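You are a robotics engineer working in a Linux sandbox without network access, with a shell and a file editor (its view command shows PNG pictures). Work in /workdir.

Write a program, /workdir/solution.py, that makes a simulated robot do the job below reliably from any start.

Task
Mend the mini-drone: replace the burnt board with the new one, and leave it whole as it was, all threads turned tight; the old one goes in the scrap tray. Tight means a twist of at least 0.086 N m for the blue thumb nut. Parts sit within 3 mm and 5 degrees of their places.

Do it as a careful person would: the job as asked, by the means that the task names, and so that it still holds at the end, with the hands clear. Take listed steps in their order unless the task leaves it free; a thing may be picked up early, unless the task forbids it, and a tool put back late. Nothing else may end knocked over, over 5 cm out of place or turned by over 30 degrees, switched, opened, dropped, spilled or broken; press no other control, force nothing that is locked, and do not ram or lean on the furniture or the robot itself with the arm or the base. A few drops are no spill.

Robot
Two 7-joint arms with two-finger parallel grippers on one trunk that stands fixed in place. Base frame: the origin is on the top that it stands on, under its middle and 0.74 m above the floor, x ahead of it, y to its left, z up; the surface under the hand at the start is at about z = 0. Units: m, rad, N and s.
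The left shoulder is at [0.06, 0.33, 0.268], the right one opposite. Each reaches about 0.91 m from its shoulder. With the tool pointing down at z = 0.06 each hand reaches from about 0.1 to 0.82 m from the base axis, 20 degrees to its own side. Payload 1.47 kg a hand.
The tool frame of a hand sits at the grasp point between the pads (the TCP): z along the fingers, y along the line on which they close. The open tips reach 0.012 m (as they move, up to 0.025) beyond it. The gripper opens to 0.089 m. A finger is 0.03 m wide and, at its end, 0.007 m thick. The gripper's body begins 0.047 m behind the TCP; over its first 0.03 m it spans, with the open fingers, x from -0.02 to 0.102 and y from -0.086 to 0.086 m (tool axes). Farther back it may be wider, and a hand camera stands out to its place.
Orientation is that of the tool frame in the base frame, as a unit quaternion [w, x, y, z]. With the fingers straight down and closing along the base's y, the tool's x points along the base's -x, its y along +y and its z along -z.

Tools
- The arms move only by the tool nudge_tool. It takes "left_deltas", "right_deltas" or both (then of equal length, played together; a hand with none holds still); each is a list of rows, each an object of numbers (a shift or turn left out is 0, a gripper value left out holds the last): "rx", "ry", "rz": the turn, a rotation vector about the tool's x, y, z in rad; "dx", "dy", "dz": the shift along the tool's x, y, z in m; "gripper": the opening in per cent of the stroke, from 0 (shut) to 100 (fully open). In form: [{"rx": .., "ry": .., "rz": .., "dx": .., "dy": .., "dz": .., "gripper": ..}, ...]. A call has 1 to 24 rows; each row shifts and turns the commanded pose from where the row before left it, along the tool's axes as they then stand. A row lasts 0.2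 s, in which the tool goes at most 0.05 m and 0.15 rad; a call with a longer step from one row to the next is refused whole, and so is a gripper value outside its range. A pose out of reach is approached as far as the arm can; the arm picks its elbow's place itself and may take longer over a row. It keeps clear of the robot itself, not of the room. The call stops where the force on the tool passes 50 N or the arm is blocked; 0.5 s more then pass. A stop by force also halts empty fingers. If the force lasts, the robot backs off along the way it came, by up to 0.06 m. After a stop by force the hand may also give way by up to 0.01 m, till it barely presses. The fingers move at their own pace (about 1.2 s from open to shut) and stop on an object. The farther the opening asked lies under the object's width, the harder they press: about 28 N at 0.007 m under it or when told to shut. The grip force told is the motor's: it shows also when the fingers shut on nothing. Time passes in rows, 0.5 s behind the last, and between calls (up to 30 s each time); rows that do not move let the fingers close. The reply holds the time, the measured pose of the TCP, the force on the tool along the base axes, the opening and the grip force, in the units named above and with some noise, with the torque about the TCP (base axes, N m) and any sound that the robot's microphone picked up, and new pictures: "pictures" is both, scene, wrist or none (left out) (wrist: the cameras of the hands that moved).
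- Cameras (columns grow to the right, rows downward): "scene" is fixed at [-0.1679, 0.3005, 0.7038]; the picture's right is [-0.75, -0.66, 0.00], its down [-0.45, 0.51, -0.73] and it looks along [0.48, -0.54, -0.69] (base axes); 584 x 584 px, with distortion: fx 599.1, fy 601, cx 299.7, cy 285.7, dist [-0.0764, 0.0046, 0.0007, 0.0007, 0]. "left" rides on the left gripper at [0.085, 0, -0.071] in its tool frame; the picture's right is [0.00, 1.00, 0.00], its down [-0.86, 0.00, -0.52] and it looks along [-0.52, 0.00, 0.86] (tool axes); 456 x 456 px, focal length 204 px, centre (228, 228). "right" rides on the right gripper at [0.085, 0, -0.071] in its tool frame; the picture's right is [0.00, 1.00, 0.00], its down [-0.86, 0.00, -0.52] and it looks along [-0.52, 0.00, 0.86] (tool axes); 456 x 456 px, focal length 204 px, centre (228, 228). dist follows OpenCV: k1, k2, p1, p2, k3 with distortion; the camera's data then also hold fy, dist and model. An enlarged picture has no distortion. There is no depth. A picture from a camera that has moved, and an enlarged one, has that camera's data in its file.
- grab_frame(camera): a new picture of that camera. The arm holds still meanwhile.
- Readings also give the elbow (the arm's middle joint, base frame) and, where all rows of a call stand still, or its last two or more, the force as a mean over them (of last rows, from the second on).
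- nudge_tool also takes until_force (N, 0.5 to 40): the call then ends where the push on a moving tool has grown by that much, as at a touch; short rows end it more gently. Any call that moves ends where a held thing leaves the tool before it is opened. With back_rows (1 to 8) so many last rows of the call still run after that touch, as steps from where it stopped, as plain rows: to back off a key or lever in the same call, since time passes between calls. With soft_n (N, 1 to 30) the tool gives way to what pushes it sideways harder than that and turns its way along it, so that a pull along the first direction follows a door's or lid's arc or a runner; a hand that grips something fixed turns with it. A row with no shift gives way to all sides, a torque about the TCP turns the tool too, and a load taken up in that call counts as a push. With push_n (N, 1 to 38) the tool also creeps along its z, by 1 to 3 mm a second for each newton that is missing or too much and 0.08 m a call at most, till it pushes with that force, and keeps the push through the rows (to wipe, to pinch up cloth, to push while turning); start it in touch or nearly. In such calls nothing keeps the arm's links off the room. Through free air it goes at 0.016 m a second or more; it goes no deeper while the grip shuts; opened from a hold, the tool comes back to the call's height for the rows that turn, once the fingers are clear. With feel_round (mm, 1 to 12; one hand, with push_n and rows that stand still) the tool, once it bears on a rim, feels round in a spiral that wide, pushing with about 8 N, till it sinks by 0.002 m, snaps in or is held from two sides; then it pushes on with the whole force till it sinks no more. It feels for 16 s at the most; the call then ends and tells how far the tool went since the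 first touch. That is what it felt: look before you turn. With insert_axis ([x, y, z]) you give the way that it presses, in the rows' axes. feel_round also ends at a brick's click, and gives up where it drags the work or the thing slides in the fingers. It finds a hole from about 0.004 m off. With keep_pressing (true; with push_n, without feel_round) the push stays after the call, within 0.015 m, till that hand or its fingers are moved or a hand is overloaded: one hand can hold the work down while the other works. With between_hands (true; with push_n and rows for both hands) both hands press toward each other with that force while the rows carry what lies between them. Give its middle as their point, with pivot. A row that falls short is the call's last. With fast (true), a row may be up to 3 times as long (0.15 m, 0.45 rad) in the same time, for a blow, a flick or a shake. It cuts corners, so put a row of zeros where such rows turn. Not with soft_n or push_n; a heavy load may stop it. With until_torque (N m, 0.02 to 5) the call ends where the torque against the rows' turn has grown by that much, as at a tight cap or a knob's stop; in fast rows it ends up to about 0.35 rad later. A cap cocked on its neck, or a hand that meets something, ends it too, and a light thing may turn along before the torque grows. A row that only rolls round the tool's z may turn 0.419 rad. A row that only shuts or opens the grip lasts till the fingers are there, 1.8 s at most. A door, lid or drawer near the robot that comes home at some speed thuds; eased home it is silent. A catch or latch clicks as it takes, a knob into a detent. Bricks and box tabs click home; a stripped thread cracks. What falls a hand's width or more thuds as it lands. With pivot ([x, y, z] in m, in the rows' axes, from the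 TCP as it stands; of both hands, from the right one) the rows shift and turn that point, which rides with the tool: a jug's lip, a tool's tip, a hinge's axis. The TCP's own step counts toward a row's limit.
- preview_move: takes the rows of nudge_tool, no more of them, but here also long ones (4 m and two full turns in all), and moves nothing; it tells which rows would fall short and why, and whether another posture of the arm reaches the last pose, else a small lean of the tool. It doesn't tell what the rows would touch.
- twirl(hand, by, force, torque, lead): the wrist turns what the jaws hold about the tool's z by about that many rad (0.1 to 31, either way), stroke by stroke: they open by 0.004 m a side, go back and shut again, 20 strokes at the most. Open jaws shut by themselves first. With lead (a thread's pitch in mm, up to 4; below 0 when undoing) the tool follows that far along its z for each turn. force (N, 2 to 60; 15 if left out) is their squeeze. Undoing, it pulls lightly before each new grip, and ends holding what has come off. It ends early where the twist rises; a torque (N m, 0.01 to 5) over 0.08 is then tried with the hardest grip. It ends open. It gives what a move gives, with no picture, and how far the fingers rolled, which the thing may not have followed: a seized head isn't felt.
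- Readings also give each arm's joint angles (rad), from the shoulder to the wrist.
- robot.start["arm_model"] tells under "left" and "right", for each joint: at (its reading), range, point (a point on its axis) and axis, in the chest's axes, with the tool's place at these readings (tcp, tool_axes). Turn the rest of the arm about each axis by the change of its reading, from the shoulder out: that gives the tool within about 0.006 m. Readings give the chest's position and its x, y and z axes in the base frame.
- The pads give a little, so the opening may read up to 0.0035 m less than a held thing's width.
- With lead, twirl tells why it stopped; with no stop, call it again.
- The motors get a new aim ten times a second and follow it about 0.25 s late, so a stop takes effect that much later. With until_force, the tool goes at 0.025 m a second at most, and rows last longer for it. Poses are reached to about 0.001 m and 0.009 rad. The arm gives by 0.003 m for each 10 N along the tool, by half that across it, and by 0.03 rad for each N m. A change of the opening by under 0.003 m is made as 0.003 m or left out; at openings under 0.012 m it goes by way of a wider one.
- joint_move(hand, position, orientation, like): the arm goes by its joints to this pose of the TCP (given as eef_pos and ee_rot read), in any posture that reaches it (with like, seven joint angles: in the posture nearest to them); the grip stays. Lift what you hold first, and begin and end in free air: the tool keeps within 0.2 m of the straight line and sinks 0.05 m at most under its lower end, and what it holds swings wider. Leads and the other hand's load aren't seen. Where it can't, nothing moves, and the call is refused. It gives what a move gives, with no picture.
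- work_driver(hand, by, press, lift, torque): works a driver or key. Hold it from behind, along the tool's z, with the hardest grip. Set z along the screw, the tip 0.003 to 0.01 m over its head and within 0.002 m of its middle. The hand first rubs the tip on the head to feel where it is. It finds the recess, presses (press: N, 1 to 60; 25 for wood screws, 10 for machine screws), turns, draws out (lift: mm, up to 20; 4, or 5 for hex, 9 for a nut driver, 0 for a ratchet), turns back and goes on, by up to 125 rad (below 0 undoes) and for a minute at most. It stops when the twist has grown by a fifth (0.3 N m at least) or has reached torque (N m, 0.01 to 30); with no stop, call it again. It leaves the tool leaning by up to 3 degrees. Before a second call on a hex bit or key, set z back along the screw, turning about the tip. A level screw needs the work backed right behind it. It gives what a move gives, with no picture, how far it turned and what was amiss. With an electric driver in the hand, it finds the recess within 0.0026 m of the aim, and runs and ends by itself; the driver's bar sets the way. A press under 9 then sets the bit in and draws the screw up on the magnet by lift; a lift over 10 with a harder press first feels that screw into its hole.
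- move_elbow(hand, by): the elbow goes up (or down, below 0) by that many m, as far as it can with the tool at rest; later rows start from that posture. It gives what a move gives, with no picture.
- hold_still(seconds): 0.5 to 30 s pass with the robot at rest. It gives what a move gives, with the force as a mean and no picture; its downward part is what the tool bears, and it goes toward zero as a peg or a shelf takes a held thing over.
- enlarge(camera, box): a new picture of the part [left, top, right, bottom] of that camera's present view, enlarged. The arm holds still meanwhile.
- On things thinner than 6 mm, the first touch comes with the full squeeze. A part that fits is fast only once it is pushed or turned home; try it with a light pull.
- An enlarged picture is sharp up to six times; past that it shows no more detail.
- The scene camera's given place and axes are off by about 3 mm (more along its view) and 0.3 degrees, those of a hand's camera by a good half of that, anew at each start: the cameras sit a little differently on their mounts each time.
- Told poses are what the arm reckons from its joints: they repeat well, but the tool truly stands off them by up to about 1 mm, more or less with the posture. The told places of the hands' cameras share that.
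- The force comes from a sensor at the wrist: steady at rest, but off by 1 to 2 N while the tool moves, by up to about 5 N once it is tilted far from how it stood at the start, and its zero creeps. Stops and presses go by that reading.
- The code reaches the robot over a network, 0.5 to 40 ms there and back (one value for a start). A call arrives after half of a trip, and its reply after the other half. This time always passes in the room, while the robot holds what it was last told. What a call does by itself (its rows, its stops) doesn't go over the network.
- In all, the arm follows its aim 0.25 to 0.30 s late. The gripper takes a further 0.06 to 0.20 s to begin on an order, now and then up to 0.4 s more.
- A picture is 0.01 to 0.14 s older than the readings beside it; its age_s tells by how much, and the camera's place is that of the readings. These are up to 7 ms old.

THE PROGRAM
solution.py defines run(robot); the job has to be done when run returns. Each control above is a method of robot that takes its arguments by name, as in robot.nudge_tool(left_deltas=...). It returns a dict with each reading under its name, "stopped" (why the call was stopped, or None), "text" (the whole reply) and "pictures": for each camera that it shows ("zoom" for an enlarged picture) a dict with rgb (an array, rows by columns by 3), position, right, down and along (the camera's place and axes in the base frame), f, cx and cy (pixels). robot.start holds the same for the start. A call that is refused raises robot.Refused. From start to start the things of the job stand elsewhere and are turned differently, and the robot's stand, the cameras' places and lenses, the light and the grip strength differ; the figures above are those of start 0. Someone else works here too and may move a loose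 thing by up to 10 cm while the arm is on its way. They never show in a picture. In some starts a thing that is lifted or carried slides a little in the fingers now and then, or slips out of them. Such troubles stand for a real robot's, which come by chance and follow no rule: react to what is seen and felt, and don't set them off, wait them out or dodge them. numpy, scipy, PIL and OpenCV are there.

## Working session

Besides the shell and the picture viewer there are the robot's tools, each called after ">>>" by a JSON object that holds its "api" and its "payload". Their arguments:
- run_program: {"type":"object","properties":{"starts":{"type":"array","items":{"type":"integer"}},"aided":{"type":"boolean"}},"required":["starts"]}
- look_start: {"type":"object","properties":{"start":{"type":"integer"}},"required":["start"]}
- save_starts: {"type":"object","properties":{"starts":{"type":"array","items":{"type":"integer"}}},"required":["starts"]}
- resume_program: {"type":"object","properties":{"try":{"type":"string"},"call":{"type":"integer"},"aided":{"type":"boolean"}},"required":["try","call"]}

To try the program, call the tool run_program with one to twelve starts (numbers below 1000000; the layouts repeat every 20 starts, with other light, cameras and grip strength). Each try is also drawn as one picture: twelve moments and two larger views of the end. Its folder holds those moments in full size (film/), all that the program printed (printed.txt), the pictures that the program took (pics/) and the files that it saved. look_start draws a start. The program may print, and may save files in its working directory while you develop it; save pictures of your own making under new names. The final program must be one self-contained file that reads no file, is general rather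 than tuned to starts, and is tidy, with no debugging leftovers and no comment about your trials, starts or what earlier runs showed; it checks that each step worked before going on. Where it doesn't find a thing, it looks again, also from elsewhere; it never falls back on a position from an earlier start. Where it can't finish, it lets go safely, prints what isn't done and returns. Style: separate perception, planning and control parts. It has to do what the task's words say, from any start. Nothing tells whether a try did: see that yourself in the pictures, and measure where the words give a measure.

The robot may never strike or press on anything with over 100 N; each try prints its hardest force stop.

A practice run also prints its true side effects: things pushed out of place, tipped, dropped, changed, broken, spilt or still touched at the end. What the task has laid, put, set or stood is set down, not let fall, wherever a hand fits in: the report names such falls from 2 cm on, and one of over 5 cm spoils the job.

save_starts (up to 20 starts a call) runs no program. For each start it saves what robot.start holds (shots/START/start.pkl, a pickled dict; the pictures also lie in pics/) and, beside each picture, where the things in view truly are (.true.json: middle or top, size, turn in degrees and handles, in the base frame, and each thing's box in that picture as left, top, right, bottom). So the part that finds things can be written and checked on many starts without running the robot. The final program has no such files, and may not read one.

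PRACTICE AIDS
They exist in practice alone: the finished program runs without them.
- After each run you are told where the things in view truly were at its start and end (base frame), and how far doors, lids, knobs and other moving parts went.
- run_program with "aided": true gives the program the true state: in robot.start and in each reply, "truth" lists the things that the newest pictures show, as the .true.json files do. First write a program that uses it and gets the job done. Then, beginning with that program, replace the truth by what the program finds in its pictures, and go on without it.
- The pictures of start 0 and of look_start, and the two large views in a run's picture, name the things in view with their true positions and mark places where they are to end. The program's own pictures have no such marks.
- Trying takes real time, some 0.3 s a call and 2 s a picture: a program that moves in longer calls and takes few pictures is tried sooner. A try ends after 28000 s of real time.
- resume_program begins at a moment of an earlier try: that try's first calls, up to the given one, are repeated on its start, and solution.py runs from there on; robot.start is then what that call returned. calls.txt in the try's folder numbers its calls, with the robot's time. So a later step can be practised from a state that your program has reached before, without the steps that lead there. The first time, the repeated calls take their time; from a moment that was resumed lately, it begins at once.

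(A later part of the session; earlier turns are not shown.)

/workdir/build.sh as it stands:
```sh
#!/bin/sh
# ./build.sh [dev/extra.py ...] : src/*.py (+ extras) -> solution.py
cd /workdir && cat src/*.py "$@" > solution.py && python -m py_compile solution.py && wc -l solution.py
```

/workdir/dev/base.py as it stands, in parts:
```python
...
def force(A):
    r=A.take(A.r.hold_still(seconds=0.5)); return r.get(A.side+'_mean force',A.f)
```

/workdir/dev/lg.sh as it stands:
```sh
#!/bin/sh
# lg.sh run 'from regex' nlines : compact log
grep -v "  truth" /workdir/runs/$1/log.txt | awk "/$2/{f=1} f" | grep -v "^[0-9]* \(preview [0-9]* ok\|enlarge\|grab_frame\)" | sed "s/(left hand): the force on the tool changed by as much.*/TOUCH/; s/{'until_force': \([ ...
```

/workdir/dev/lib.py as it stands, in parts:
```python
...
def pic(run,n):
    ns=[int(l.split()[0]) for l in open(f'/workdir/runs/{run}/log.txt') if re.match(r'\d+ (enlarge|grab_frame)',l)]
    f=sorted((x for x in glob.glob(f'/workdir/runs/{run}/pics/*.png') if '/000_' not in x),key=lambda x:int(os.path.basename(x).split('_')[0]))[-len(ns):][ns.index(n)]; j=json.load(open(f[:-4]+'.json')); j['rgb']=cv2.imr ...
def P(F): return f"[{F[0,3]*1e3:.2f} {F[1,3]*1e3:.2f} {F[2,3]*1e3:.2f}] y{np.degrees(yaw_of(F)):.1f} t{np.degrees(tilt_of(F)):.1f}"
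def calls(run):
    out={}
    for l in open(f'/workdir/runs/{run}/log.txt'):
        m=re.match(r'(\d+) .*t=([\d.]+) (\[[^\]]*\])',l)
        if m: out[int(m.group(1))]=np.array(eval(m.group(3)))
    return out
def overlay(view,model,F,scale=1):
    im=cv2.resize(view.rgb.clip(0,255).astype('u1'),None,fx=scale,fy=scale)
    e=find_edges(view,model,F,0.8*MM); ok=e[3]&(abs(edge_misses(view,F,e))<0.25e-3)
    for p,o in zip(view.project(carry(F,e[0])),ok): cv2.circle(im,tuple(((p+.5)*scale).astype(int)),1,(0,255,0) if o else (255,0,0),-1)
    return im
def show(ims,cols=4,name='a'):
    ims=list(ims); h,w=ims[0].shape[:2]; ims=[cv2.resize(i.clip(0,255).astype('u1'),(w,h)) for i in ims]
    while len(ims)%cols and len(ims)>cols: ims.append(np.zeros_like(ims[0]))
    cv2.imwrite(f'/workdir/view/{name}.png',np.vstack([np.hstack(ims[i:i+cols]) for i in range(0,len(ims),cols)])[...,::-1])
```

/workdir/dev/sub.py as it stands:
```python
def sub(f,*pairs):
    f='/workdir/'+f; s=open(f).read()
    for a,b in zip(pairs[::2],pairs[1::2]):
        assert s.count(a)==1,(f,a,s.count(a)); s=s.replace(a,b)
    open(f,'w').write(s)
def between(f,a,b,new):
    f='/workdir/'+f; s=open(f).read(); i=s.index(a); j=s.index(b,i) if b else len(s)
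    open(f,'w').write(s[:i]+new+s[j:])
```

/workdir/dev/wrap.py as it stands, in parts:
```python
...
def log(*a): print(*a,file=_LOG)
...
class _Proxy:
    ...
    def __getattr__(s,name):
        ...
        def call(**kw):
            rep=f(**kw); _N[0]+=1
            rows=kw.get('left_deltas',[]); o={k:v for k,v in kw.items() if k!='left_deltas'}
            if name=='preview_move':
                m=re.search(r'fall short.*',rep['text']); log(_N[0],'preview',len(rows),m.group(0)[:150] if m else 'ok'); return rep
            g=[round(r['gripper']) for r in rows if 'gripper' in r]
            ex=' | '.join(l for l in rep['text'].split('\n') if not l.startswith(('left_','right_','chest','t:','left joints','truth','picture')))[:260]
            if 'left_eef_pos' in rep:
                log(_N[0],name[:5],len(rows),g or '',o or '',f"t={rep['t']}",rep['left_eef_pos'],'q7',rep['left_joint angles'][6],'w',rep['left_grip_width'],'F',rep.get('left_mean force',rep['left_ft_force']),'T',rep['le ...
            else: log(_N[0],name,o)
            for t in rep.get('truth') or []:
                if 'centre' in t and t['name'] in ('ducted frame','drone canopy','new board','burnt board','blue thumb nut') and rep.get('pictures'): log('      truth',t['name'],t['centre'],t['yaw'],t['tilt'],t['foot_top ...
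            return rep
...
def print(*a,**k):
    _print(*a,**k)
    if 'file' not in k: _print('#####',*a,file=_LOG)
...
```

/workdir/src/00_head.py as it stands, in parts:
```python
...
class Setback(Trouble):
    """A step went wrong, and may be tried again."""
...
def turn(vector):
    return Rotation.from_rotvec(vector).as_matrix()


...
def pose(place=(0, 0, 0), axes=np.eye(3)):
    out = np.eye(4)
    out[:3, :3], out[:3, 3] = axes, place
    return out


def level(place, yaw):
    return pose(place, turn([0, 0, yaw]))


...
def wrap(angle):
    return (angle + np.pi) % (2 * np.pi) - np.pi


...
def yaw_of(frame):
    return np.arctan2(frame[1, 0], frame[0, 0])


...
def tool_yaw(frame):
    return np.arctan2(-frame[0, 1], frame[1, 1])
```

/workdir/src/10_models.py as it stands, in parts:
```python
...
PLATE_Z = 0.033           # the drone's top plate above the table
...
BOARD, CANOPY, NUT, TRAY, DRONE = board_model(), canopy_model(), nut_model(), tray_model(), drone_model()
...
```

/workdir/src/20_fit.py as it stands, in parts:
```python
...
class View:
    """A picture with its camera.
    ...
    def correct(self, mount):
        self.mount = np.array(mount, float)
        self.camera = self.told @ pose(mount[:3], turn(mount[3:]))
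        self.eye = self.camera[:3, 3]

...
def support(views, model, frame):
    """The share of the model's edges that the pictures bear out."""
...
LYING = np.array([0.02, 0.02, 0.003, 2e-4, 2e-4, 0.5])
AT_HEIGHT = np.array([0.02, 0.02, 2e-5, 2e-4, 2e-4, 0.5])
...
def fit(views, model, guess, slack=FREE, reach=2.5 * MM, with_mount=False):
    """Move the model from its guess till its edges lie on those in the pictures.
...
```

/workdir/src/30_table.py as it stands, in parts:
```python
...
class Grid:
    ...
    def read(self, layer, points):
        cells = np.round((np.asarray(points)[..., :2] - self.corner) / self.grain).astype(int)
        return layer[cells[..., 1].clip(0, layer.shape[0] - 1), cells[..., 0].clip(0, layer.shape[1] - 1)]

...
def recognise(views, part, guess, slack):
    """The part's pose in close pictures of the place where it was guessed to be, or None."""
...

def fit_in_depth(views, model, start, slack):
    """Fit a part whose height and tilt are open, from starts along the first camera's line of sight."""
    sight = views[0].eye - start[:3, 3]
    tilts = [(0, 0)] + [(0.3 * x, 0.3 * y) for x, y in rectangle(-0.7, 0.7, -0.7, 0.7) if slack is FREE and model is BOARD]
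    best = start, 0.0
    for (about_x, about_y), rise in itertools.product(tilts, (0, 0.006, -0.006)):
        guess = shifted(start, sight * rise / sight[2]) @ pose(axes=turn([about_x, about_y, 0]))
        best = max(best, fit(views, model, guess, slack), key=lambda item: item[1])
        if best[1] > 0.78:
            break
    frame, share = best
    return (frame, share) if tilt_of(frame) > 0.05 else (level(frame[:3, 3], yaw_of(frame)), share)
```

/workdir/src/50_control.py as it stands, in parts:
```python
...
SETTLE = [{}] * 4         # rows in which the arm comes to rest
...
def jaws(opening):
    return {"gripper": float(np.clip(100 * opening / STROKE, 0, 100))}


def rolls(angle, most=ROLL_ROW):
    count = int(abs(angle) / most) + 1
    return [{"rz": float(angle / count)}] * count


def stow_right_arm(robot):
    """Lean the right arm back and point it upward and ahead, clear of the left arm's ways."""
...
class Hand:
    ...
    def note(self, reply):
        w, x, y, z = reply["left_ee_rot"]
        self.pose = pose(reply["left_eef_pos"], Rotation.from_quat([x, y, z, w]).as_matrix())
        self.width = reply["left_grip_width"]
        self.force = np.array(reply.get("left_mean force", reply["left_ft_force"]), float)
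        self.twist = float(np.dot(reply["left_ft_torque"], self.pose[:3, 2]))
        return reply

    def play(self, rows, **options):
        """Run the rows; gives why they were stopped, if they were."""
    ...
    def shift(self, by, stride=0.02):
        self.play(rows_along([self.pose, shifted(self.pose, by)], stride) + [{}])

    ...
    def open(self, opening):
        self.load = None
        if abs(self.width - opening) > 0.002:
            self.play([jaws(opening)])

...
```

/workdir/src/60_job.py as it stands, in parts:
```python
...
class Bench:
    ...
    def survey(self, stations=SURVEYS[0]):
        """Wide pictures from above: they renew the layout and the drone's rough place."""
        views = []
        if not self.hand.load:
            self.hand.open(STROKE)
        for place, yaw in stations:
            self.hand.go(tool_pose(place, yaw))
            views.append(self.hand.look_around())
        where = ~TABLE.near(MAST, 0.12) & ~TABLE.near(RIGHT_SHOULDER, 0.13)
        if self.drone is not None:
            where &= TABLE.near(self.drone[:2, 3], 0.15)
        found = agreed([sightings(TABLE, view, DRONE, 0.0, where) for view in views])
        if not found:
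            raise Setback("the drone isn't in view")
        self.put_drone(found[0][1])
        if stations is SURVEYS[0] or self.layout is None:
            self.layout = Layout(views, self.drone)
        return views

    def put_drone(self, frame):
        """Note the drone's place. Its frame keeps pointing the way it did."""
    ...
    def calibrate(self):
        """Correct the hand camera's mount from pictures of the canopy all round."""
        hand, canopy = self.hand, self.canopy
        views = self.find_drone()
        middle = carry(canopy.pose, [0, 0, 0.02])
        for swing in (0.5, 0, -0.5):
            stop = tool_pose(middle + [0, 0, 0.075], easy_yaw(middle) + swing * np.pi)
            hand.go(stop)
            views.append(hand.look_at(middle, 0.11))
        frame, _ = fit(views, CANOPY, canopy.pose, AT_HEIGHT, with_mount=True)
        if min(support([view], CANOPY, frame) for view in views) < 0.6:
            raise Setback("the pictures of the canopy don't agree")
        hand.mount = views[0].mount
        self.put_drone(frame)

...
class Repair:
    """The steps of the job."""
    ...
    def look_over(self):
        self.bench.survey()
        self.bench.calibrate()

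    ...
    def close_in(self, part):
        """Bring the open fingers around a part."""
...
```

```bash
cd /workdir; dev/lg.sh 011_start5 'done: put the first nut back' 300 130 | awk '/roll_room/{f=1} f' | grep -v "^ fit\|preview" | awk '/^[0-9]+ 1 t=/{n++; if(n%6 && $0 !~ /0\.0[3-9]\] *$/) next} 1' | sed 's/ q7 / /;s/ w / /' | paste -s -d'\n' | awk '/yaw/{printf "%s ",$0; next} {print}' | head -90
```

```text
 roll_room [-3.36 3.5999999999999996]
421 9 t=652.4 [0.1828 -0.1588 0.0845] 2.971 0.0257 F [-0.1 -0.4 -0.4] T [0.06 -0.01 0.0] 
422 16 [0] ut0.05 t=658.4 [0.1828 -0.1592 0.0834] -2.246 0.0161 F [-0.4 -1.9 2.9] T [0.16 -0.03 0.02] 
423 16 [29] t=662.5 [0.1822 -0.1582 0.0838] 2.983 0.0259 F [0.2 -0.5 -0.8] T [0.07 0.03 0.0] 
424 16 [0] ut0.05 t=668.5 [0.1823 -0.1592 0.0829] -2.241 0.0156 F [0.5 -1.3 2.7] T [0.0 0.05 0.02] 
425 16 [29] t=672.4 [0.183 -0.1582 0.083] 2.99 0.0257 F [0.1 -0.5 -0.1] T [0.07 0.0 0.01] 
426 16 [0] ut0.05 t=675.1 [0.182 -0.1593 0.083] 1.442 0.0156 F [-1.0 0.2 0.2] T [0.03 -0.03 0.02] stopped in row 8 (left hand
427 hold_ 0 {'seconds': 0.5} t=676.1 [0.1822 -0.1594 0.083] 1.438 0.0156 F [-0.9 -0.01 -0.08] T [0.05 -0.01 0.01] 
428 hold_ 0 {'seconds': 0.5} t=677.1 [0.1823 -0.1594 0.083] 1.438 0.0156 F [-0.94 -0.13 -0.38] T [0.03 0.0 0.01] 
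429 hold_ 0 {'seconds': 0.5} t=678.1 [0.1823 -0.1594 0.083] 1.438 0.0156 F [-0.95 -0.17 -0.41] T [0.02 -0.04 0.01] 
TURNED 11.2
430 2 [0] t=679.1 [0.1825 -0.1601 0.0828] 1.438 0.0156 F [-0.9 0.9 5.3] T [0.08 -0.02 0.01] 
436 1 t=683.8 [0.1836 -0.1602 0.0827] -0.265 0.0156 F [0.1 1.3 5.2] T [0.11 0.0 0.01] 
442 1 t=688.3 [0.1834 -0.1601 0.0824] -1.963 0.0156 F [0.8 -0.5 3.5] T [0.11 -0.01 0.01] 
448 1 t=693.1 [0.1827 -0.1587 0.0809] -3.061 0.0156 F [-0.1 1.8 4.4] T [0.05 0.01 0.0] 
449 16 [29] t=697.2 [0.1827 -0.1598 0.0825] 1.857 0.0257 F [-0.4 -0.2 -0.6] T [0.01 -0.06 0.01] 
450 2 [0] t=698.6 [0.1826 -0.1605 0.0822] 1.857 0.0156 F [-0.3 0.6 4.6] T [0.09 0.0 0.01] 
456 1 t=703.0 [0.1831 -0.1597 0.0818] 0.223 0.0156 F [1.1 0.3 4.0] T [0.06 0.0 0.01] 
462 1 t=707.7 [0.1824 -0.16 0.0813] -1.386 0.0156 F [0.8 2.2 5.7] T [0.06 -0.03 0.0] 
468 1 t=712.2 [0.1813 -0.1598 0.081] -3.061 0.0156 F [-0.7 1.6 4.4] T [0.01 -0.01 0.0] 
469 16 [29] t=716.4 [0.1827 -0.1591 0.0819] 1.85 0.0257 F [0.0 0.1 -0.6] T [-0.03 0.01 0.0] 
470 2 [0] t=717.9 [0.1831 -0.1604 0.0818] 1.854 0.0161 F [-0.2 1.3 4.9] T [0.05 0.04 0.01] 
476 1 t=722.4 [0.1832 -0.16 0.0814] 0.227 0.0161 F [1.3 1.6 6.1] T [0.09 0.0 -0.01] 
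482 1 t=726.9 [0.1822 -0.16 0.081] -1.381 0.0161 F [-0.3 0.1 3.1] T [0.05 -0.08 0.0] 
488 1 t=731.4 [0.1818 -0.1598 0.0805] -3.061 0.0161 F [-0.3 -0.6 3.4] T [0.02 -0.12 -0.01] 
489 16 [29] t=735.4 [0.1829 -0.159 0.0808] 1.855 0.0259 F [0.2 0.3 -0.8] T [-0.03 0.03 0.0] 
490 2 [0] t=737.0 [0.183 -0.1595 0.0813] 1.857 0.0161 F [-0.5 3.1 6.5] T [0.07 0.03 0.0] 
496 1 t=741.5 [0.1823 -0.1602 0.0808] 0.223 0.0161 F [-1.8 1.3 5.9] T [-0.02 -0.09 0.01] 
502 1 t=746.1 [0.1819 -0.1596 0.0803] -1.375 0.0161 F [0.2 2.1 5.3] T [0.14 -0.02 0.01] 
508 1 t=750.6 [0.1823 -0.1597 0.08] -3.054 0.0161 F [0.3 -0.8 3.2] T [0.01 0.0 -0.01] 
509 16 [29] t=754.7 [0.1826 -0.1594 0.0805] 1.861 0.0259 F [0.2 0.3 -0.7] T [-0.04 0.03 -0.01] 
510 2 [0] t=756.3 [0.1826 -0.1604 0.0805] 1.859 0.0156 F [-0.3 1.3 5.4] T [0.04 0.04 0.01] 
516 1 t=760.8 [0.1822 -0.1604 0.0802] 0.23 0.0156 F [-0.5 1.2 5.8] T [0.05 0.03 0.0] 
518 1 t=762.3 [0.182 -0.1602 0.0801] -0.298 0.0156 F [-0.4 0.6 3.3] T [0.01 0.0 0.03] 
521 1 t=764.5 [0.1818 -0.1596 0.0797] -1.101 0.0156 F [0.3 3.1 5.4] T [-0.03 0.05 0.03] 
522 1 t=765.3 [0.1819 -0.16 0.0796] -1.372 0.0156 F [-0.9 0.0 3.3] T [0.08 -0.06 0.08] 
TURNED 36.400000000000006
523 2 [29] t=766.6 [0.1828 -0.1593 0.0809] -1.375 0.0257 F [0.0 0.0 -0.5] T [-0.01 0.0 0.01] 
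 roll_room [-5.279999999999999 1.68]
526 11 t=769.4 [0.1824 -0.1591 0.081] 0.86 0.0257 F [0.2 -0.02 -0.61] T [0.01 0.02 0.0] 
527 6 [0] t=771.8 [0.1822 -0.1605 0.0806] 0.864 0.0156 F [-0.72 3.59 11.4] T [0.11 0.01 0.03] 
528 2 t=772.7 [0.1821 -0.1605 0.0806] 0.813 0.0156 F [-0.7 3.9 11.6] T [0.07 0.02 0.07] 
 yaw 2.295 twist -0.07 529 2 t=773.6 [0.1822 -0.1605 0.0805] 0.756 0.0156 F [-0.4 3.7 11.7] T [0.11 0.04 0.08] 
 yaw 2.233 twist -0.08 530 2 t=774.6 [0.1823 -0.1608 0.0804] 0.707 0.0161 F [-0.3 2.9 11.3] T [0.05 0.04 0.07] 
 yaw 2.177 twist -0.07 531 2 t=775.5 [0.1824 -0.1609 0.0803] 0.646 0.0161 F [-0.5 3.7 11.9] T [0.09 0.06 0.09] 
 yaw 2.113 twist -0.091 532 2 t=776.5 [0.1825 -0.1612 0.0801] 0.597 0.0161 F [-0.5 3.6 11.5] T [0.12 0.01 0.09] 
 yaw 2.055 twist -0.09 533 2 t=777.4 [0.1826 -0.1613 0.0798] 0.545 0.0161 F [0.0 2.4 8.9] T [0.02 0.02 0.08] 
 yaw 1.998 twist -0.08 534 2 t=778.4 [0.1827 -0.1615 0.0796] 0.489 0.0161 F [-0.8 2.5 9.2] T [0.05 -0.01 0.06] 
 yaw 1.936 twist -0.06 535 2 t=779.3 [0.1828 -0.1615 0.0792] 0.431 0.0161 F [-0.3 2.2 9.1] T [0.05 0.0 0.05] 
 yaw 1.876 twist -0.05 536 2 t=780.3 [0.1827 -0.1614 0.079] 0.379 0.0161 F [0.9 1.0 8.6] T [0.04 -0.05 0.04] 
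 yaw 1.813 twist -0.04 537 2 t=781.2 [0.1827 -0.1611 0.0788] 0.323 0.0156 F [0.8 0.3 6.5] T [-0.01 -0.04 0.04] 
 yaw 1.755 twist -0.04 538 2 t=782.2 [0.1828 -0.1614 0.0788] 0.267 0.0156 F [-0.5 1.0 6.7] T [0.01 0.01 0.04] 
 yaw 1.692 twist -0.04 539 2 t=783.1 [0.1828 -0.1613 0.0786] 0.215 0.0156 F [0.0 1.8 7.1] T [-0.01 -0.02 0.08] 
 yaw 1.633 twist -0.08 540 2 t=784.1 [0.1828 -0.1612 0.0784] 0.164 0.0156 F [-0.2 1.3 7.1] T [0.0 0.01 0.1] 
 yaw 1.574 twist -0.1 541 2 t=785.0 [0.1828 -0.1611 0.078] 0.11 0.0156 F [0.4 -0.1 7.3] T [0.04 -0.07 0.08] 
 yaw 1.514 twist -0.08 542 2 t=786.0 [0.1826 -0.1607 0.0779] 0.072 0.0156 F [-0.3 -0.3 5.2] T [0.04 -0.09 0.17] 
 yaw 1.455 twist -0.17 543 2 t=786.9 [0.1825 -0.1602 0.0779] 0.017 0.0156 F [0.1 -0.4 6.1] T [0.12 0.0 0.17] 
 yaw 1.394 twist -0.17 544 2 t=787.9 [0.1822 -0.1606 0.0778] -0.037 0.0156 F [-0.2 -0.5 6.3] T [0.13 0.06 0.18] 
 yaw 1.335 twist -0.18 545 2 t=788.8 [0.1821 -0.1598 0.0778] -0.089 0.0156 F [0.0 0.6 7.0] T [0.03 0.05 0.22] 
 yaw 1.275 twist -0.22 546 2 t=789.7 [0.1827 -0.1602 0.0778] -0.141 0.0156 F [0.8 0.3 6.9] T [0.1 0.0 0.17] 
 yaw 1.218 twist -0.17 547 2 t=790.7 [0.1827 -0.1597 0.0778] -0.194 0.0156 F [0.1 0.6 7.0] T [0.05 -0.01 0.21] 
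 yaw 1.16 twist -0.21 548 2 t=791.6 [0.1828 -0.1604 0.0779] -0.257 0.0156 F [0.0 -1.2 6.5] T [0.17 -0.03 0.07] 
 yaw 1.091 twist -0.07 549 2 t=792.6 [0.1827 -0.1602 0.0778] -0.307 0.0156 F [0.2 -0.5 7.2] T [0.1 0.01 0.09] 
 yaw 1.036 twist -0.09 550 2 t=793.5 [0.182 -0.1597 0.078] -0.358 0.0156 F [0.0 1.1 7.5] T [0.11 -0.06 0.21] 
 yaw 0.978 twist -0.21 551 2 t=794.5 [0.1825 -0.1603 0.0777] -0.41 0.0156 F [0.2 0.1 7.6] T [0.15 -0.06 0.2] 
 yaw 0.92 twist -0.199 552 2 [29] t=795.8 [0.1825 -0.1595 0.0811] -0.424 0.0257 F [0.0 0.1 -0.7] T [-0.02 0.0 -0.01] 
553 4 t=797.2 [0.1826 -0.1592 0.1201] -0.476 0.0257 F [0.3 0.0 -1.1] T [-0.01 0.04 0.0] 
555 9 t=799.5 [0.2505 -0.1138 0.1531] -0.686 0.0257 F [0.02 0.02 -0.84] T [-0.02 -0.02 -0.01] 
557 7 t=801.5 [0.2139 -0.1607 0.1531] -0.567 0.0257 F [-0.05 -0.07 -0.59] T [0.0 -0.03 0.0] 
561 11 t=804.5 [0.177 -0.1023 0.1689] -0.017 0.0257 F [0.03 0.03 -0.56] T [-0.01 0.04 -0.01] 
563 7 t=806.5 [0.1838 -0.1618 0.1687] 0.178 0.0257 F [0.25 -0.45 -0.76] T [0.01 0.0 -0.01] 
 seat_error [0.5218 0.0903 0. ]
##### done: tighten the first nut
##### calls 564 wall 1828
```

```bash
cd /workdir; grep -il "crack\|sound" runs/011*/log.txt; grep -ih "crack\|sound" runs/011*/log.txt | cut -c1-260 | head -5; dev/lg.sh 011_start2 'survey' 12; cat > /tmp/a.py <<'E'
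exec(open('/workdir/dev/lib.py').read())
run='011_start2'; C=calls(run)
ns=[10,12,14,16,18]
vs=[View(pic(run,n)) for n in ns]
F,q=fit(vs,CANOPY,level([.353,-.105,.033],np.radians(-172)),AT_HEIGHT,with_mount=True); print(P(F),q,vs[0].mount*1e3)
for n,v in zip(ns,vs):
    H,q2=fit([v],CANOPY,F,LYING); print(n,round(support([v],CANOPY,F),2),P(H),round(q2,2))
show([overlay(v,CANOPY,F) for v in vs[:4]])
E
python /tmp/a.py
```

```text
 survey ('[346.5 -104.0 33.0] y97.5 t0.0' '[223.8 -302.0 12.0] y86.8 t0.0' '[229.6 63.4 8.0] y93.7 t0.0')
9 12 t=18.6 [0.2862 -0.1044 0.1532] q7 1.176 w 0.0888 F [0.25 -0.06 -0.34] T [0.01 0.05 0.0] 
11 7 t=20.5 [0.3469 -0.1042 0.1532] q7 1.101 w 0.0888 F [-0.06 0.13 -0.22] T [-0.03 -0.01 0.0] 
 fit canopy 1 from [349.0 -104.9 33.0] y-172.6 t0.0 to [350.1 -104.7 33.0] y-172.6 t0.0 0.83 
 fit canopy 2 from [350.1 -104.7 33.0] y-172.6 t0.0 to [350.0 -104.6 32.8] y-172.7 t0.0 0.83 
13 10 t=23.1 [0.3501 -0.1046 0.1286] q7 1.669 w 0.0888 F [-0.02 0.19 -0.18] T [-0.03 -0.02 0.0] 
15 17 t=27.1 [0.3497 -0.1046 0.1275] q7 0.176 w 0.0888 F [0.21 0.09 -0.13] T [-0.02 0.03 0.0] 
17 17 t=31.1 [0.3497 -0.1047 0.1284] q7 -1.297 w 0.0888 F [-0.08 0.15 -0.26] T [-0.03 -0.01 0.0] 
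 fit canopy 5 from [350.0 -104.6 33.0] y-172.7 t0.0 to [350.0 -103.8 33.0] y-172.4 t0.0 0.64 [-1.042 0.8351 -0.3639 3.7239 2.0707 -2.9589]
##### look over the table: the pictures of the canopy don't agree
19 2 t=32.2 [0.3498 -0.1046 0.1343] q7 -1.304 w 0.0888 F [0.1 0.2 -0.3] T [-0.03 0.02 0.0] 
20 12 t=35.1 [0.3 -0.051 0.3307] q7 -0.67 w 0.0888 F [-0.04 0.29 -0.23] T [-0.01 0.01 -0.01] 
[353.11 -104.22 33.00] y-172.4 t0.0 0.946236559139785 [-0.43 -2.02 -2.08  2.34  1.59 -4.66]
10 0.92 [353.18 -104.27 32.63] y-172.3 t0.0 0.97
12 0.92 [352.87 -104.24 32.82] y-172.4 t0.0 0.98
14 0.97 [353.07 -104.19 32.87] y-172.3 t0.0 0.98
16 0.98 [352.96 -104.03 32.73] y-172.4 t0.0 0.98
18 0.95 [353.35 -104.16 32.57] y-172.4 t0.0 0.98
```

View /workdir/view/a.png

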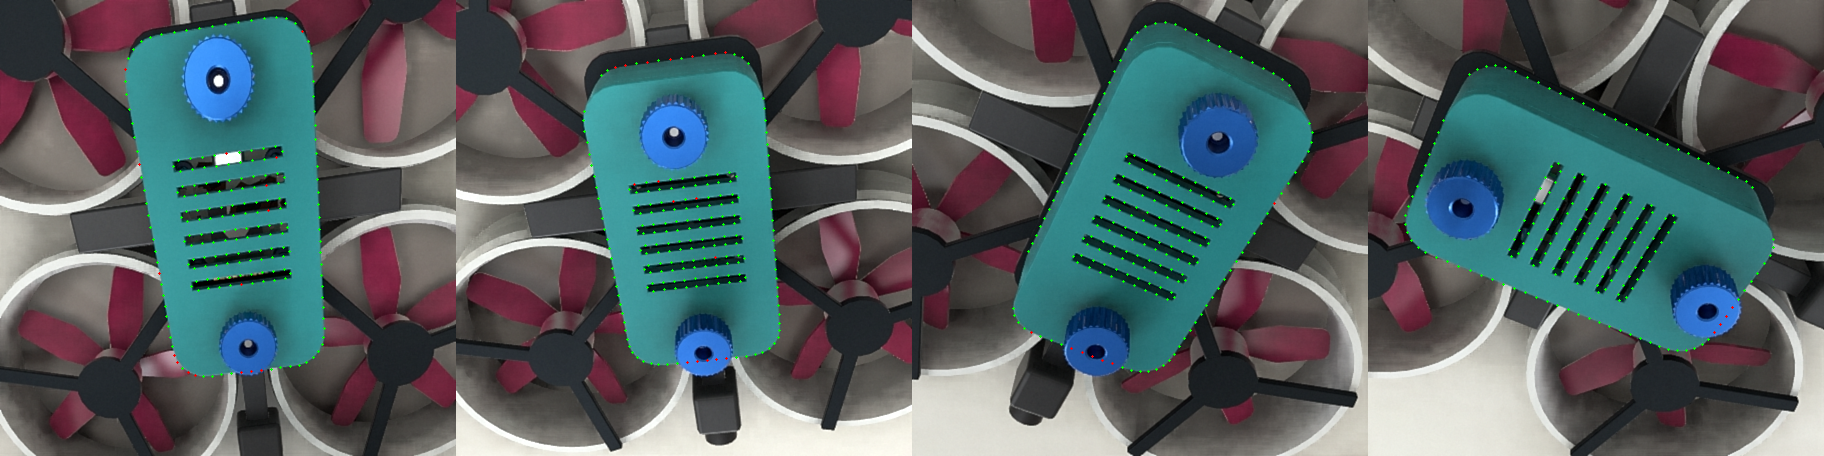

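```bash
cd /workdir; python - <<'E'
exec(open('dev/sub.py').read())
sub('src/30_table.py','def fit_in_depth','''def mount_from(views, frames):
    """The part's true place and the shift of the camera that explain where views at several yaws saw it."""
    yaws = [turn([0, 0, yaw_of(view.told)]) for view in views]
    terms = np.vstack([np.c_[np.eye(2), -yaw[:2, :2]] for yaw in yaws])
    x, y, across, along = np.linalg.lstsq(terms, np.ravel([frame[:2, 3] for frame in frames]), rcond=None)[0]
    return np.array([x, y]), np.r_[views[0].told[:3, :3].T @ yaws[0] @ [across, along, 0], 0, 0, 0]


def fit_in_depth''')
between('src/60_job.py','        frame, _ = fit(views, CANOPY, canopy.pose','        hand.mount = views','''        frames = [recognise([view], canopy, canopy.pose, LYING) for view in views]
        if any(frame is None for frame in frames):
            raise Setback("the canopy isn't in every picture")
        place, mount = mount_from(views, frames)
        views[0].correct(mount)
        frame, _ = fit(views, CANOPY, level([*place, PLATE_Z], yaw_of(frames[0])), AT_HEIGHT, with_mount=True)
        if min(support([view], CANOPY, frame) for view in views) < 0.6:
            raise Setback("the pictures of the canopy don't agree")
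''')
sub('src/60_job.py','''        self.put_drone(found[0][1])
''','''        place, yaw = found[0][1][:3, 3], yaw_of(found[0][1])
        before = np.pi if self.drone is None else yaw_of(self.drone)
        self.put_drone(level(place, before + wrap(4 * (yaw - before)) / 4))      # the ducts look alike each quarter turn
''')
E
cat > dev/x2.py <<'E'

def _tr(hand):
    r=hand.robot.r.grab_frame(camera='scene'); T=[t for t in r['truth'] if 'centre' in t]
    return [(t['name'][:4],t['yaw']) for t in T if t['name'] in('ducted frame','blue thumb nut')]
def _mt(hand,n=3):
    v=[]
    for i in range(n): v.append(hand.twist); hand.play([{}])
    return round(float(np.mean(v)),3)
def _run(robot):
    stow_right_arm(robot); R=Repair(robot); hand=R.hand; R.look_over()
    A,B=R.bench.nuts
    R.close_in(A); hand.play([jaws(0),{'dz':0.0015}]+SETTLE); print('grip',robot.r.hold_still(seconds=0.5)['left_grasp_force'],_tr(hand))
    def step(a,tag):
        hand.play([{'rz':a},{}]); log('EXP',tag,round(np.degrees(tool_yaw(hand.pose)),1),'z',hand.pose[2,3],'Fz',hand.force[2],'tw',_mt(hand),_tr(hand))
    for i in range(8): step(-0.05,'undo')
    hand.play(rolls(-1.0)+[{}]); hand.play(rolls(0.7)+[{}])
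    for i in range(16): step(0.08,'do')
    hand.play([{'dz':-0.0015},jaws(A.opening)]); hand.shift([0,0,0.04]); log('EXP',_tr(hand))
    R.close_in(B); log('EXP',_tr(hand))
    for kw in (dict(by=-2.0,force=60,lead=-0.7),dict(by=5.0,force=60,torque=0.12,lead=0.7)):
        r=hand.note(robot.twirl(hand='left',**kw)); log('EXP twirl',r['stopped'],r['text'][-400:].replace('\n',' | '),_tr(hand))
    hand.play([jaws(0),{'dz':0.0015}]+SETTLE)
    for i in range(8): step(-0.05,'undo')
    hand.play([{'dz':-0.0015},jaws(A.opening)]); hand.shift([0,0,0.04])
E
./build.sh dev/wrap.py dev/x2.py
```

```text
1398 solution.py
```

>>> {"api": "run_program", "payload": {"starts": [2,5], "aided": true}}

```text
start 2: the program ran to its end; ended at 219 s after 219 calls; force stops 0; side effects: none; picture: runs/012_start2/film.png
truly, at the start (base frame, m): ducted frame middle [0.352, -0.105, 0.03], turned -82.0 degrees; new board middle [0.176, -0.166, 0.005], turned 26.0 degrees; drone canopy middle [0.353, -0.105, 0.043], turned -82.0 degrees; blue thumb nut middle [0.322, -0.109, 0.059], turned -82.0 degrees; blue thumb nut middle [0.384, -0.1, 0.059], turned -82.0 degrees; burnt board middle [0.353, -0.105, 0.038], turned -82.0 degrees; scrap tray top [0.23, -0.3, 0.004], turned -93.0 degrees; mini-drone leaflet middle [0.569, -0.115, 0.133], turned -90.0 degrees; lithium cell middle [0.381, 0.193, 0.041], turned -90.0 degrees; lithium cell middle [0.329, 0.193, 0.041], turned -90.0 degrees; lithium cell middle [0.381, 0.245, 0.041], turned -90.0 degrees; lithium cell middle [0.329, 0.245, 0.041], turned -90.0 degrees; cell stand middle [0.355, 0.245, 0.009], turned -90.0 degrees; spares pad middle [0.23, 0.06, 0.004], turned -86.0 degrees; lithium cell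 middle [0.381, 0.297, 0.041], turned -90.0 degrees; lithium cell middle [0.329, 0.297, 0.041], turned -90.0 degrees
truly, at the end (base frame, m): ducted frame middle [0.385, -0.064, 0.03], turned 174.0 degrees; new board middle [0.176, -0.166, 0.005], turned 26.0 degrees; drone canopy middle [0.384, -0.065, 0.043], turned 174.0 degrees; blue thumb nut middle [0.388, -0.034, 0.059], turned 150.0 degrees; blue thumb nut middle [0.381, -0.096, 0.059], turned 135.0 degrees; burnt board middle [0.385, -0.065, 0.038], turned 174.0 degrees; scrap tray top [0.23, -0.3, 0.004], turned -93.0 degrees; mini-drone leaflet middle [0.604, -0.125, 0.133], turned -90.0 degrees; spares pad middle [0.23, 0.06, 0.004], turned -86.0 degrees; scrap tray middle [0.23, -0.3, 0.011], turned -93.0 degrees; lithium cell middle [0.381, 0.193, 0.041], turned -90.0 degrees; lithium cell middle [0.329, 0.193, 0.041], turned -90.0 degrees; lithium cell middle [0.381, 0.245, 0.041], turned -90.0 degrees; red socket cap middle [0.243, 0.21, 0.014], turned -90.0 degrees; lithium cell middle [0.329, 0.245, 0.041], turned -90.0 degrees; cell stand middle [0.355, 0.245, 0.009], turned -90.0 degrees
grip 27.9 [('duct', -83.0), ('blue', -83.0), ('blue', -83.0)]
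calls 181 wall 815

start 5: the program ran to its end; ended at 200 s after 219 calls; force stops 0; side effects: none; picture: runs/012_start5/film.png
truly, at the start (base frame, m): ducted frame middle [0.211, -0.162, 0.03], turned -98.0 degrees; new board middle [0.458, -0.169, 0.005], turned -76.0 degrees; drone canopy middle [0.212, -0.162, 0.043], turned -98.0 degrees; blue thumb nut middle [0.181, -0.158, 0.059], turned -98.0 degrees; blue thumb nut middle [0.243, -0.166, 0.059], turned -98.0 degrees; burnt board middle [0.212, -0.162, 0.038], turned -98.0 degrees; scrap tray top [0.28, -0.35, 0.004], turned -93.0 degrees; scrap tray middle [0.28, -0.35, 0.011], turned -93.0 degrees; mini-drone leaflet middle [0.61, -0.151, 0.133], turned -89.0 degrees; lithium cell middle [0.431, 0.143, 0.041], turned -90.0 degrees; lithium cell middle [0.379, 0.143, 0.041], turned -90.0 degrees; lithium cell middle [0.431, 0.195, 0.041], turned -90.0 degrees; spares pad middle [0.28, 0.01, 0.004], turned -86.0 degrees; lithium cell middle [0.379, 0.195, 0.041], turned -90.0 degrees; cell stand middle [0.405, 0.195, 0.009], turned -90.0 degrees; lithium cell middle [0.431, 0.247, 0.041], turned -90.0 degrees
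truly, at the end (base frame, m): ducted frame middle [0.271, -0.158, 0.03], turned 105.0 degrees; new board middle [0.458, -0.169, 0.005], turned -76.0 degrees; drone canopy middle [0.27, -0.158, 0.043], turned 105.0 degrees; blue thumb nut middle [0.3, -0.15, 0.059], turned 81.0 degrees; blue thumb nut middle [0.24, -0.166, 0.059], turned 108.0 degrees; burnt board middle [0.27, -0.159, 0.038], turned 105.0 degrees; scrap tray top [0.28, -0.35, 0.004], turned -93.0 degrees; scrap tray middle [0.28, -0.35, 0.011], turned -93.0 degrees; spares pad middle [0.29, 0.02, 0.004], turned -83.0 degrees; brass thumb nut middle [0.237, 0.16, 0.012], turned 90.0 degrees; red socket cap middle [0.293, 0.16, 0.014], turned -90.0 degrees; lithium cell middle [0.379, 0.143, 0.041], turned -90.0 degrees; mini-drone leaflet middle [0.61, -0.151, 0.133], turned -89.0 degrees; lithium cell middle [0.431, 0.143, 0.041], turned -90.0 degrees; small parts board middle [0.265, 0.195, 0.01], turned -90.0 degrees; lithium cell middle [0.379, 0.195, 0.041], turned -90.0 degrees
grip 28.1 [('duct', -98.0), ('blue', -98.0), ('blue', -98.0)]
calls 181 wall 650
```

```bash
cd /workdir; for s in 2 5; do grep "EXP\|canopy 5" runs/012_start$s/log.txt | sed "s/[(),']//g; s/duct//; s/blue//g" | cut -c1-420; done
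```

```text
    fit canopy 5 from [353.4 -103.4 33.0] y-172.6 t0.0 to [353.1 -104.3 33.0] y-172.5 t0.0 0.94 [ 0.4476 -1.757  -1.9322  3.8621 -2.6203 -3.3443]
EXP undo 129.4 z 0.0794 Fz 2.7 tw 0.013 [ -83.0  -80.0  -83.0]
EXP undo 132.5 z 0.0794 Fz 2.8 tw 0.01 [ -83.0  -77.0  -83.0]
EXP undo 135.6 z 0.0794 Fz 2.5 tw 0.024 [ -83.0  -74.0  -83.0]
EXP undo 138.3 z 0.0794 Fz 2.7 tw 0.014 [ -83.0  -71.0  -83.0]
EXP undo 141.1 z 0.0794 Fz 2.9 tw 0.007 [ -83.0  -68.0  -83.0]
EXP undo 143.8 z 0.0794 Fz 3.2 tw 0.01 [ -83.0  -66.0  -83.0]
EXP undo 146.8 z 0.0794 Fz 3.2 tw 0.013 [ -83.0  -63.0  -83.0]
EXP undo 150.0 z 0.0794 Fz 3.3 tw 0.013 [ -83.0  -60.0  -83.0]
EXP do 162.8 z 0.0794 Fz 3.5 tw -0.017 [ -82.0  -47.0  -82.0]
EXP do 158.1 z 0.0794 Fz 3.3 tw -0.01 [ -82.0  -51.0  -82.0]
EXP do 153.4 z 0.0794 Fz 3.5 tw -0.013 [ -82.0  -56.0  -82.0]
EXP do 148.7 z 0.0794 Fz 3.5 tw -0.01 [ -82.0  -61.0  -82.0]
EXP do 144.1 z 0.0793 Fz 3.3 tw -0.02 [ -82.0  -65.0  -82.0]
EXP do 139.5 z 0.0793 Fz 2.8 tw -0.023 [ -82.0  -70.0  -82.0]
EXP do 135.1 z 0.0793 Fz 3.0 tw -0.024 [ -82.0  -74.0  -82.0]
EXP do 130.7 z 0.0793 Fz 3.1 tw -0.02 [ -82.0  -79.0  -82.0]
EXP do 126.3 z 0.0793 Fz 3.2 tw -0.027 [ -82.0  -83.0  -82.0]
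EXP do 121.4 z 0.0793 Fz 3.0 tw -0.03 [ -82.0  -88.0  -82.0]
EXP do 116.8 z 0.0792 Fz 3.6 tw -0.034 [ -82.0  -92.0  -82.0]
EXP do 112.2 z 0.0792 Fz 3.3 tw -0.04 [ -82.0  -97.0  -82.0]
EXP do 107.6 z 0.0792 Fz 3.2 tw -0.05 [ -82.0  -102.0  -82.0]
EXP do 103.3 z 0.0792 Fz 2.9 tw -0.054 [ -83.0  -106.0  -82.0]
EXP do 98.4 z 0.0792 Fz 2.8 tw -0.05 [ -83.0  -106.0  -82.0]
EXP do 94.0 z 0.0789 Fz 3.0 tw -0.043 [ -83.0  -106.0  -83.0]
EXP [ -83.0  -107.0  -83.0]
EXP [ -83.0  -107.0  -83.0]
EXP twirl None ht_ft_force: [-0.3 -0.4 -0.6] | right_mean force: [-0.24 -0.27 -0.57] | right_ft_torque: [0.06 -0.02 -0.01] | right_grip_width: 0.0888 | right_grasp_force: 0.0 | right_joint angles: [-0.009 -0.7 0.003 1.299 0.002 1.204 0.003] | right_elbow: [-0.0889 -0.3289 0.5259] | chest position: [0.0 0.0 0.2681] | chest axes: [[1.0 0.0 0.0] [0.0 1.0 0.0] [0.0 0.0 1.0]] | fingers rolled: -2.007 | strokes: 2 [ -82.0 
EXP twirl the twist at the wrist rose to the torque asked for -0.2 -0.54] | right_ft_torque: [0.05 0.01 -0.03] | right_grip_width: 0.0888 | right_grasp_force: 0.1 | right_joint angles: [-0.009 -0.7 0.003 1.299 0.002 1.204 0.003] | right_elbow: [-0.0889 -0.3289 0.5259] | chest position: [0.0 0.0 0.2681] | chest axes: [[1.0 0.0 0.0] [0.0 1.0 0.0] [0.0 0.0 1.0]] | fingers rolled: 4.259 | strokes: 5 | stopped: the twist 
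EXP undo 69.9 z 0.0785 Fz 2.5 tw 0.07 [ 158.0  135.0  120.0]
EXP undo 72.8 z 0.0785 Fz 3.3 tw 0.04 [ 161.0  137.0  122.0]
EXP undo 75.5 z 0.0782 Fz 2.8 tw 0.107 [ 163.0  139.0  124.0]
EXP undo 78.6 z 0.0782 Fz 2.7 tw 0.053 [ 165.0  141.0  127.0]
EXP undo 81.2 z 0.0782 Fz 2.4 tw 0.047 [ 167.0  143.0  129.0]
EXP undo 84.5 z 0.0782 Fz 3.4 tw 0.05 [ 170.0  146.0  131.0]
EXP undo 86.9 z 0.0783 Fz 3.6 tw 0.07 [ 171.0  148.0  133.0]
EXP undo 90.2 z 0.0783 Fz 3.7 tw 0.07 [ 174.0  150.0  136.0]
    fit canopy 5 from [211.6 -161.9 33.0] y172.1 t0.0 to [212.4 -161.1 33.0] y172.7 t0.0 0.87 [-0.9212 -1.5913 -3.1259 -5.1686  2.0964 -8.109 ]
EXP undo 115.4 z 0.0797 Fz 3.6 tw 0.013 [ -97.0  -94.0  -97.0]
EXP undo 118.2 z 0.0797 Fz 3.8 tw 0.02 [ -97.0  -92.0  -97.0]
EXP undo 120.8 z 0.0797 Fz 3.9 tw 0.013 [ -97.0  -89.0  -97.0]
EXP undo 124.1 z 0.0797 Fz 4.0 tw 0.01 [ -97.0  -86.0  -97.0]
EXP undo 126.8 z 0.0797 Fz 3.7 tw 0.01 [ -97.0  -84.0  -97.0]
EXP undo 129.4 z 0.0799 Fz 3.7 tw 0.01 [ -97.0  -81.0  -97.0]
EXP undo 132.5 z 0.0799 Fz 4.2 tw 0.013 [ -97.0  -78.0  -97.0]
EXP undo 135.5 z 0.0799 Fz 4.3 tw 0.01 [ -97.0  -75.0  -97.0]
EXP do 148.0 z 0.0799 Fz 5.1 tw -0.007 [ -98.0  -62.0  -98.0]
EXP do 143.6 z 0.0799 Fz 5.2 tw -0.01 [ -98.0  -67.0  -98.0]
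EXP do 138.9 z 0.0799 Fz 5.3 tw -0.0 [ -98.0  -71.0  -98.0]
EXP do 134.5 z 0.0799 Fz 4.9 tw -0.007 [ -98.0  -76.0  -98.0]
EXP do 129.7 z 0.0798 Fz 5.2 tw -0.013 [ -98.0  -81.0  -98.0]
EXP do 125.4 z 0.0798 Fz 4.1 tw -0.02 [ -98.0  -85.0  -98.0]
EXP do 120.5 z 0.0798 Fz 4.0 tw -0.017 [ -98.0  -90.0  -98.0]
EXP do 116.1 z 0.0798 Fz 4.0 tw -0.003 [ -98.0  -94.0  -98.0]
EXP do 111.5 z 0.0798 Fz 4.1 tw -0.02 [ -98.0  -99.0  -98.0]
EXP do 107.0 z 0.0798 Fz 4.2 tw -0.02 [ -98.0  -103.0  -98.0]
EXP do 102.5 z 0.0797 Fz 4.4 tw -0.037 [ -98.0  -108.0  -98.0]
EXP do 98.1 z 0.0797 Fz 4.1 tw -0.047 [ -98.0  -112.0  -98.0]
EXP do 93.2 z 0.0797 Fz 2.5 tw -0.013 [ -98.0  -116.0  -98.0]
EXP do 88.7 z 0.0796 Fz 3.3 tw -0.05 [ -99.0  -120.0  -98.0]
EXP do 84.2 z 0.0796 Fz 3.2 tw -0.05 [ -99.0  -122.0  -98.0]
EXP do 79.4 z 0.0795 Fz 3.4 tw -0.04 [ -99.0  -122.0  -98.0]
EXP [ -99.0  -122.0  -99.0]
EXP [ -99.0  -122.0  -99.0]
EXP twirl None _ft_force: [0.1 0.4 -0.4] | right_mean force: [0.24 0.45 -0.48] | right_ft_torque: [-0.04 -0.05 -0.04] | right_grip_width: 0.0888 | right_grasp_force: 0.1 | right_joint angles: [-0.026 -0.702 0.002 1.302 0.023 1.201 -0.014] | right_elbow: [-0.089 -0.3259 0.5261] | chest position: [0.0 0.0001 0.2678] | chest axes: [[1.0 0.0 0.0] [0.0 1.0 0.0] [0.0 0.0 1.0]] | fingers rolled: -2.007 | strokes: 2 [ -99.0 
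EXP twirl None ht_ft_force: [0.3 0.6 -0.4] | right_mean force: [0.3 0.48 -0.44] | right_ft_torque: [-0.05 -0.03 -0.06] | right_grip_width: 0.0888 | right_grasp_force: 0.1 | right_joint angles: [-0.026 -0.702 0.002 1.302 0.023 1.201 -0.014] | right_elbow: [-0.089 -0.3259 0.5261] | chest position: [0.0 0.0001 0.2678] | chest axes: [[1.0 0.0 0.0] [0.0 1.0 0.0] [0.0 0.0 1.0]] | fingers rolled: 4.992 | strokes: 2 [ 104.0 
EXP undo -48.8 z 0.0813 Fz 4.5 tw 0.023 [ 104.0  81.0  90.0]
EXP undo -46.1 z 0.081 Fz 4.5 tw 0.017 [ 105.0  81.0  92.0]
EXP undo -43.2 z 0.081 Fz 4.3 tw 0.02 [ 105.0  81.0  95.0]
EXP undo -40.2 z 0.081 Fz 4.1 tw 0.013 [ 105.0  81.0  97.0]
EXP undo -37.6 z 0.081 Fz 4.0 tw 0.02 [ 105.0  81.0  100.0]
EXP undo -34.6 z 0.081 Fz 3.9 tw 0.01 [ 105.0  81.0  103.0]
EXP undo -31.9 z 0.081 Fz 4.1 tw 0.017 [ 105.0  81.0  105.0]
EXP undo -29.0 z 0.081 Fz 4.3 tw 0.01 [ 105.0  81.0  108.0]
```

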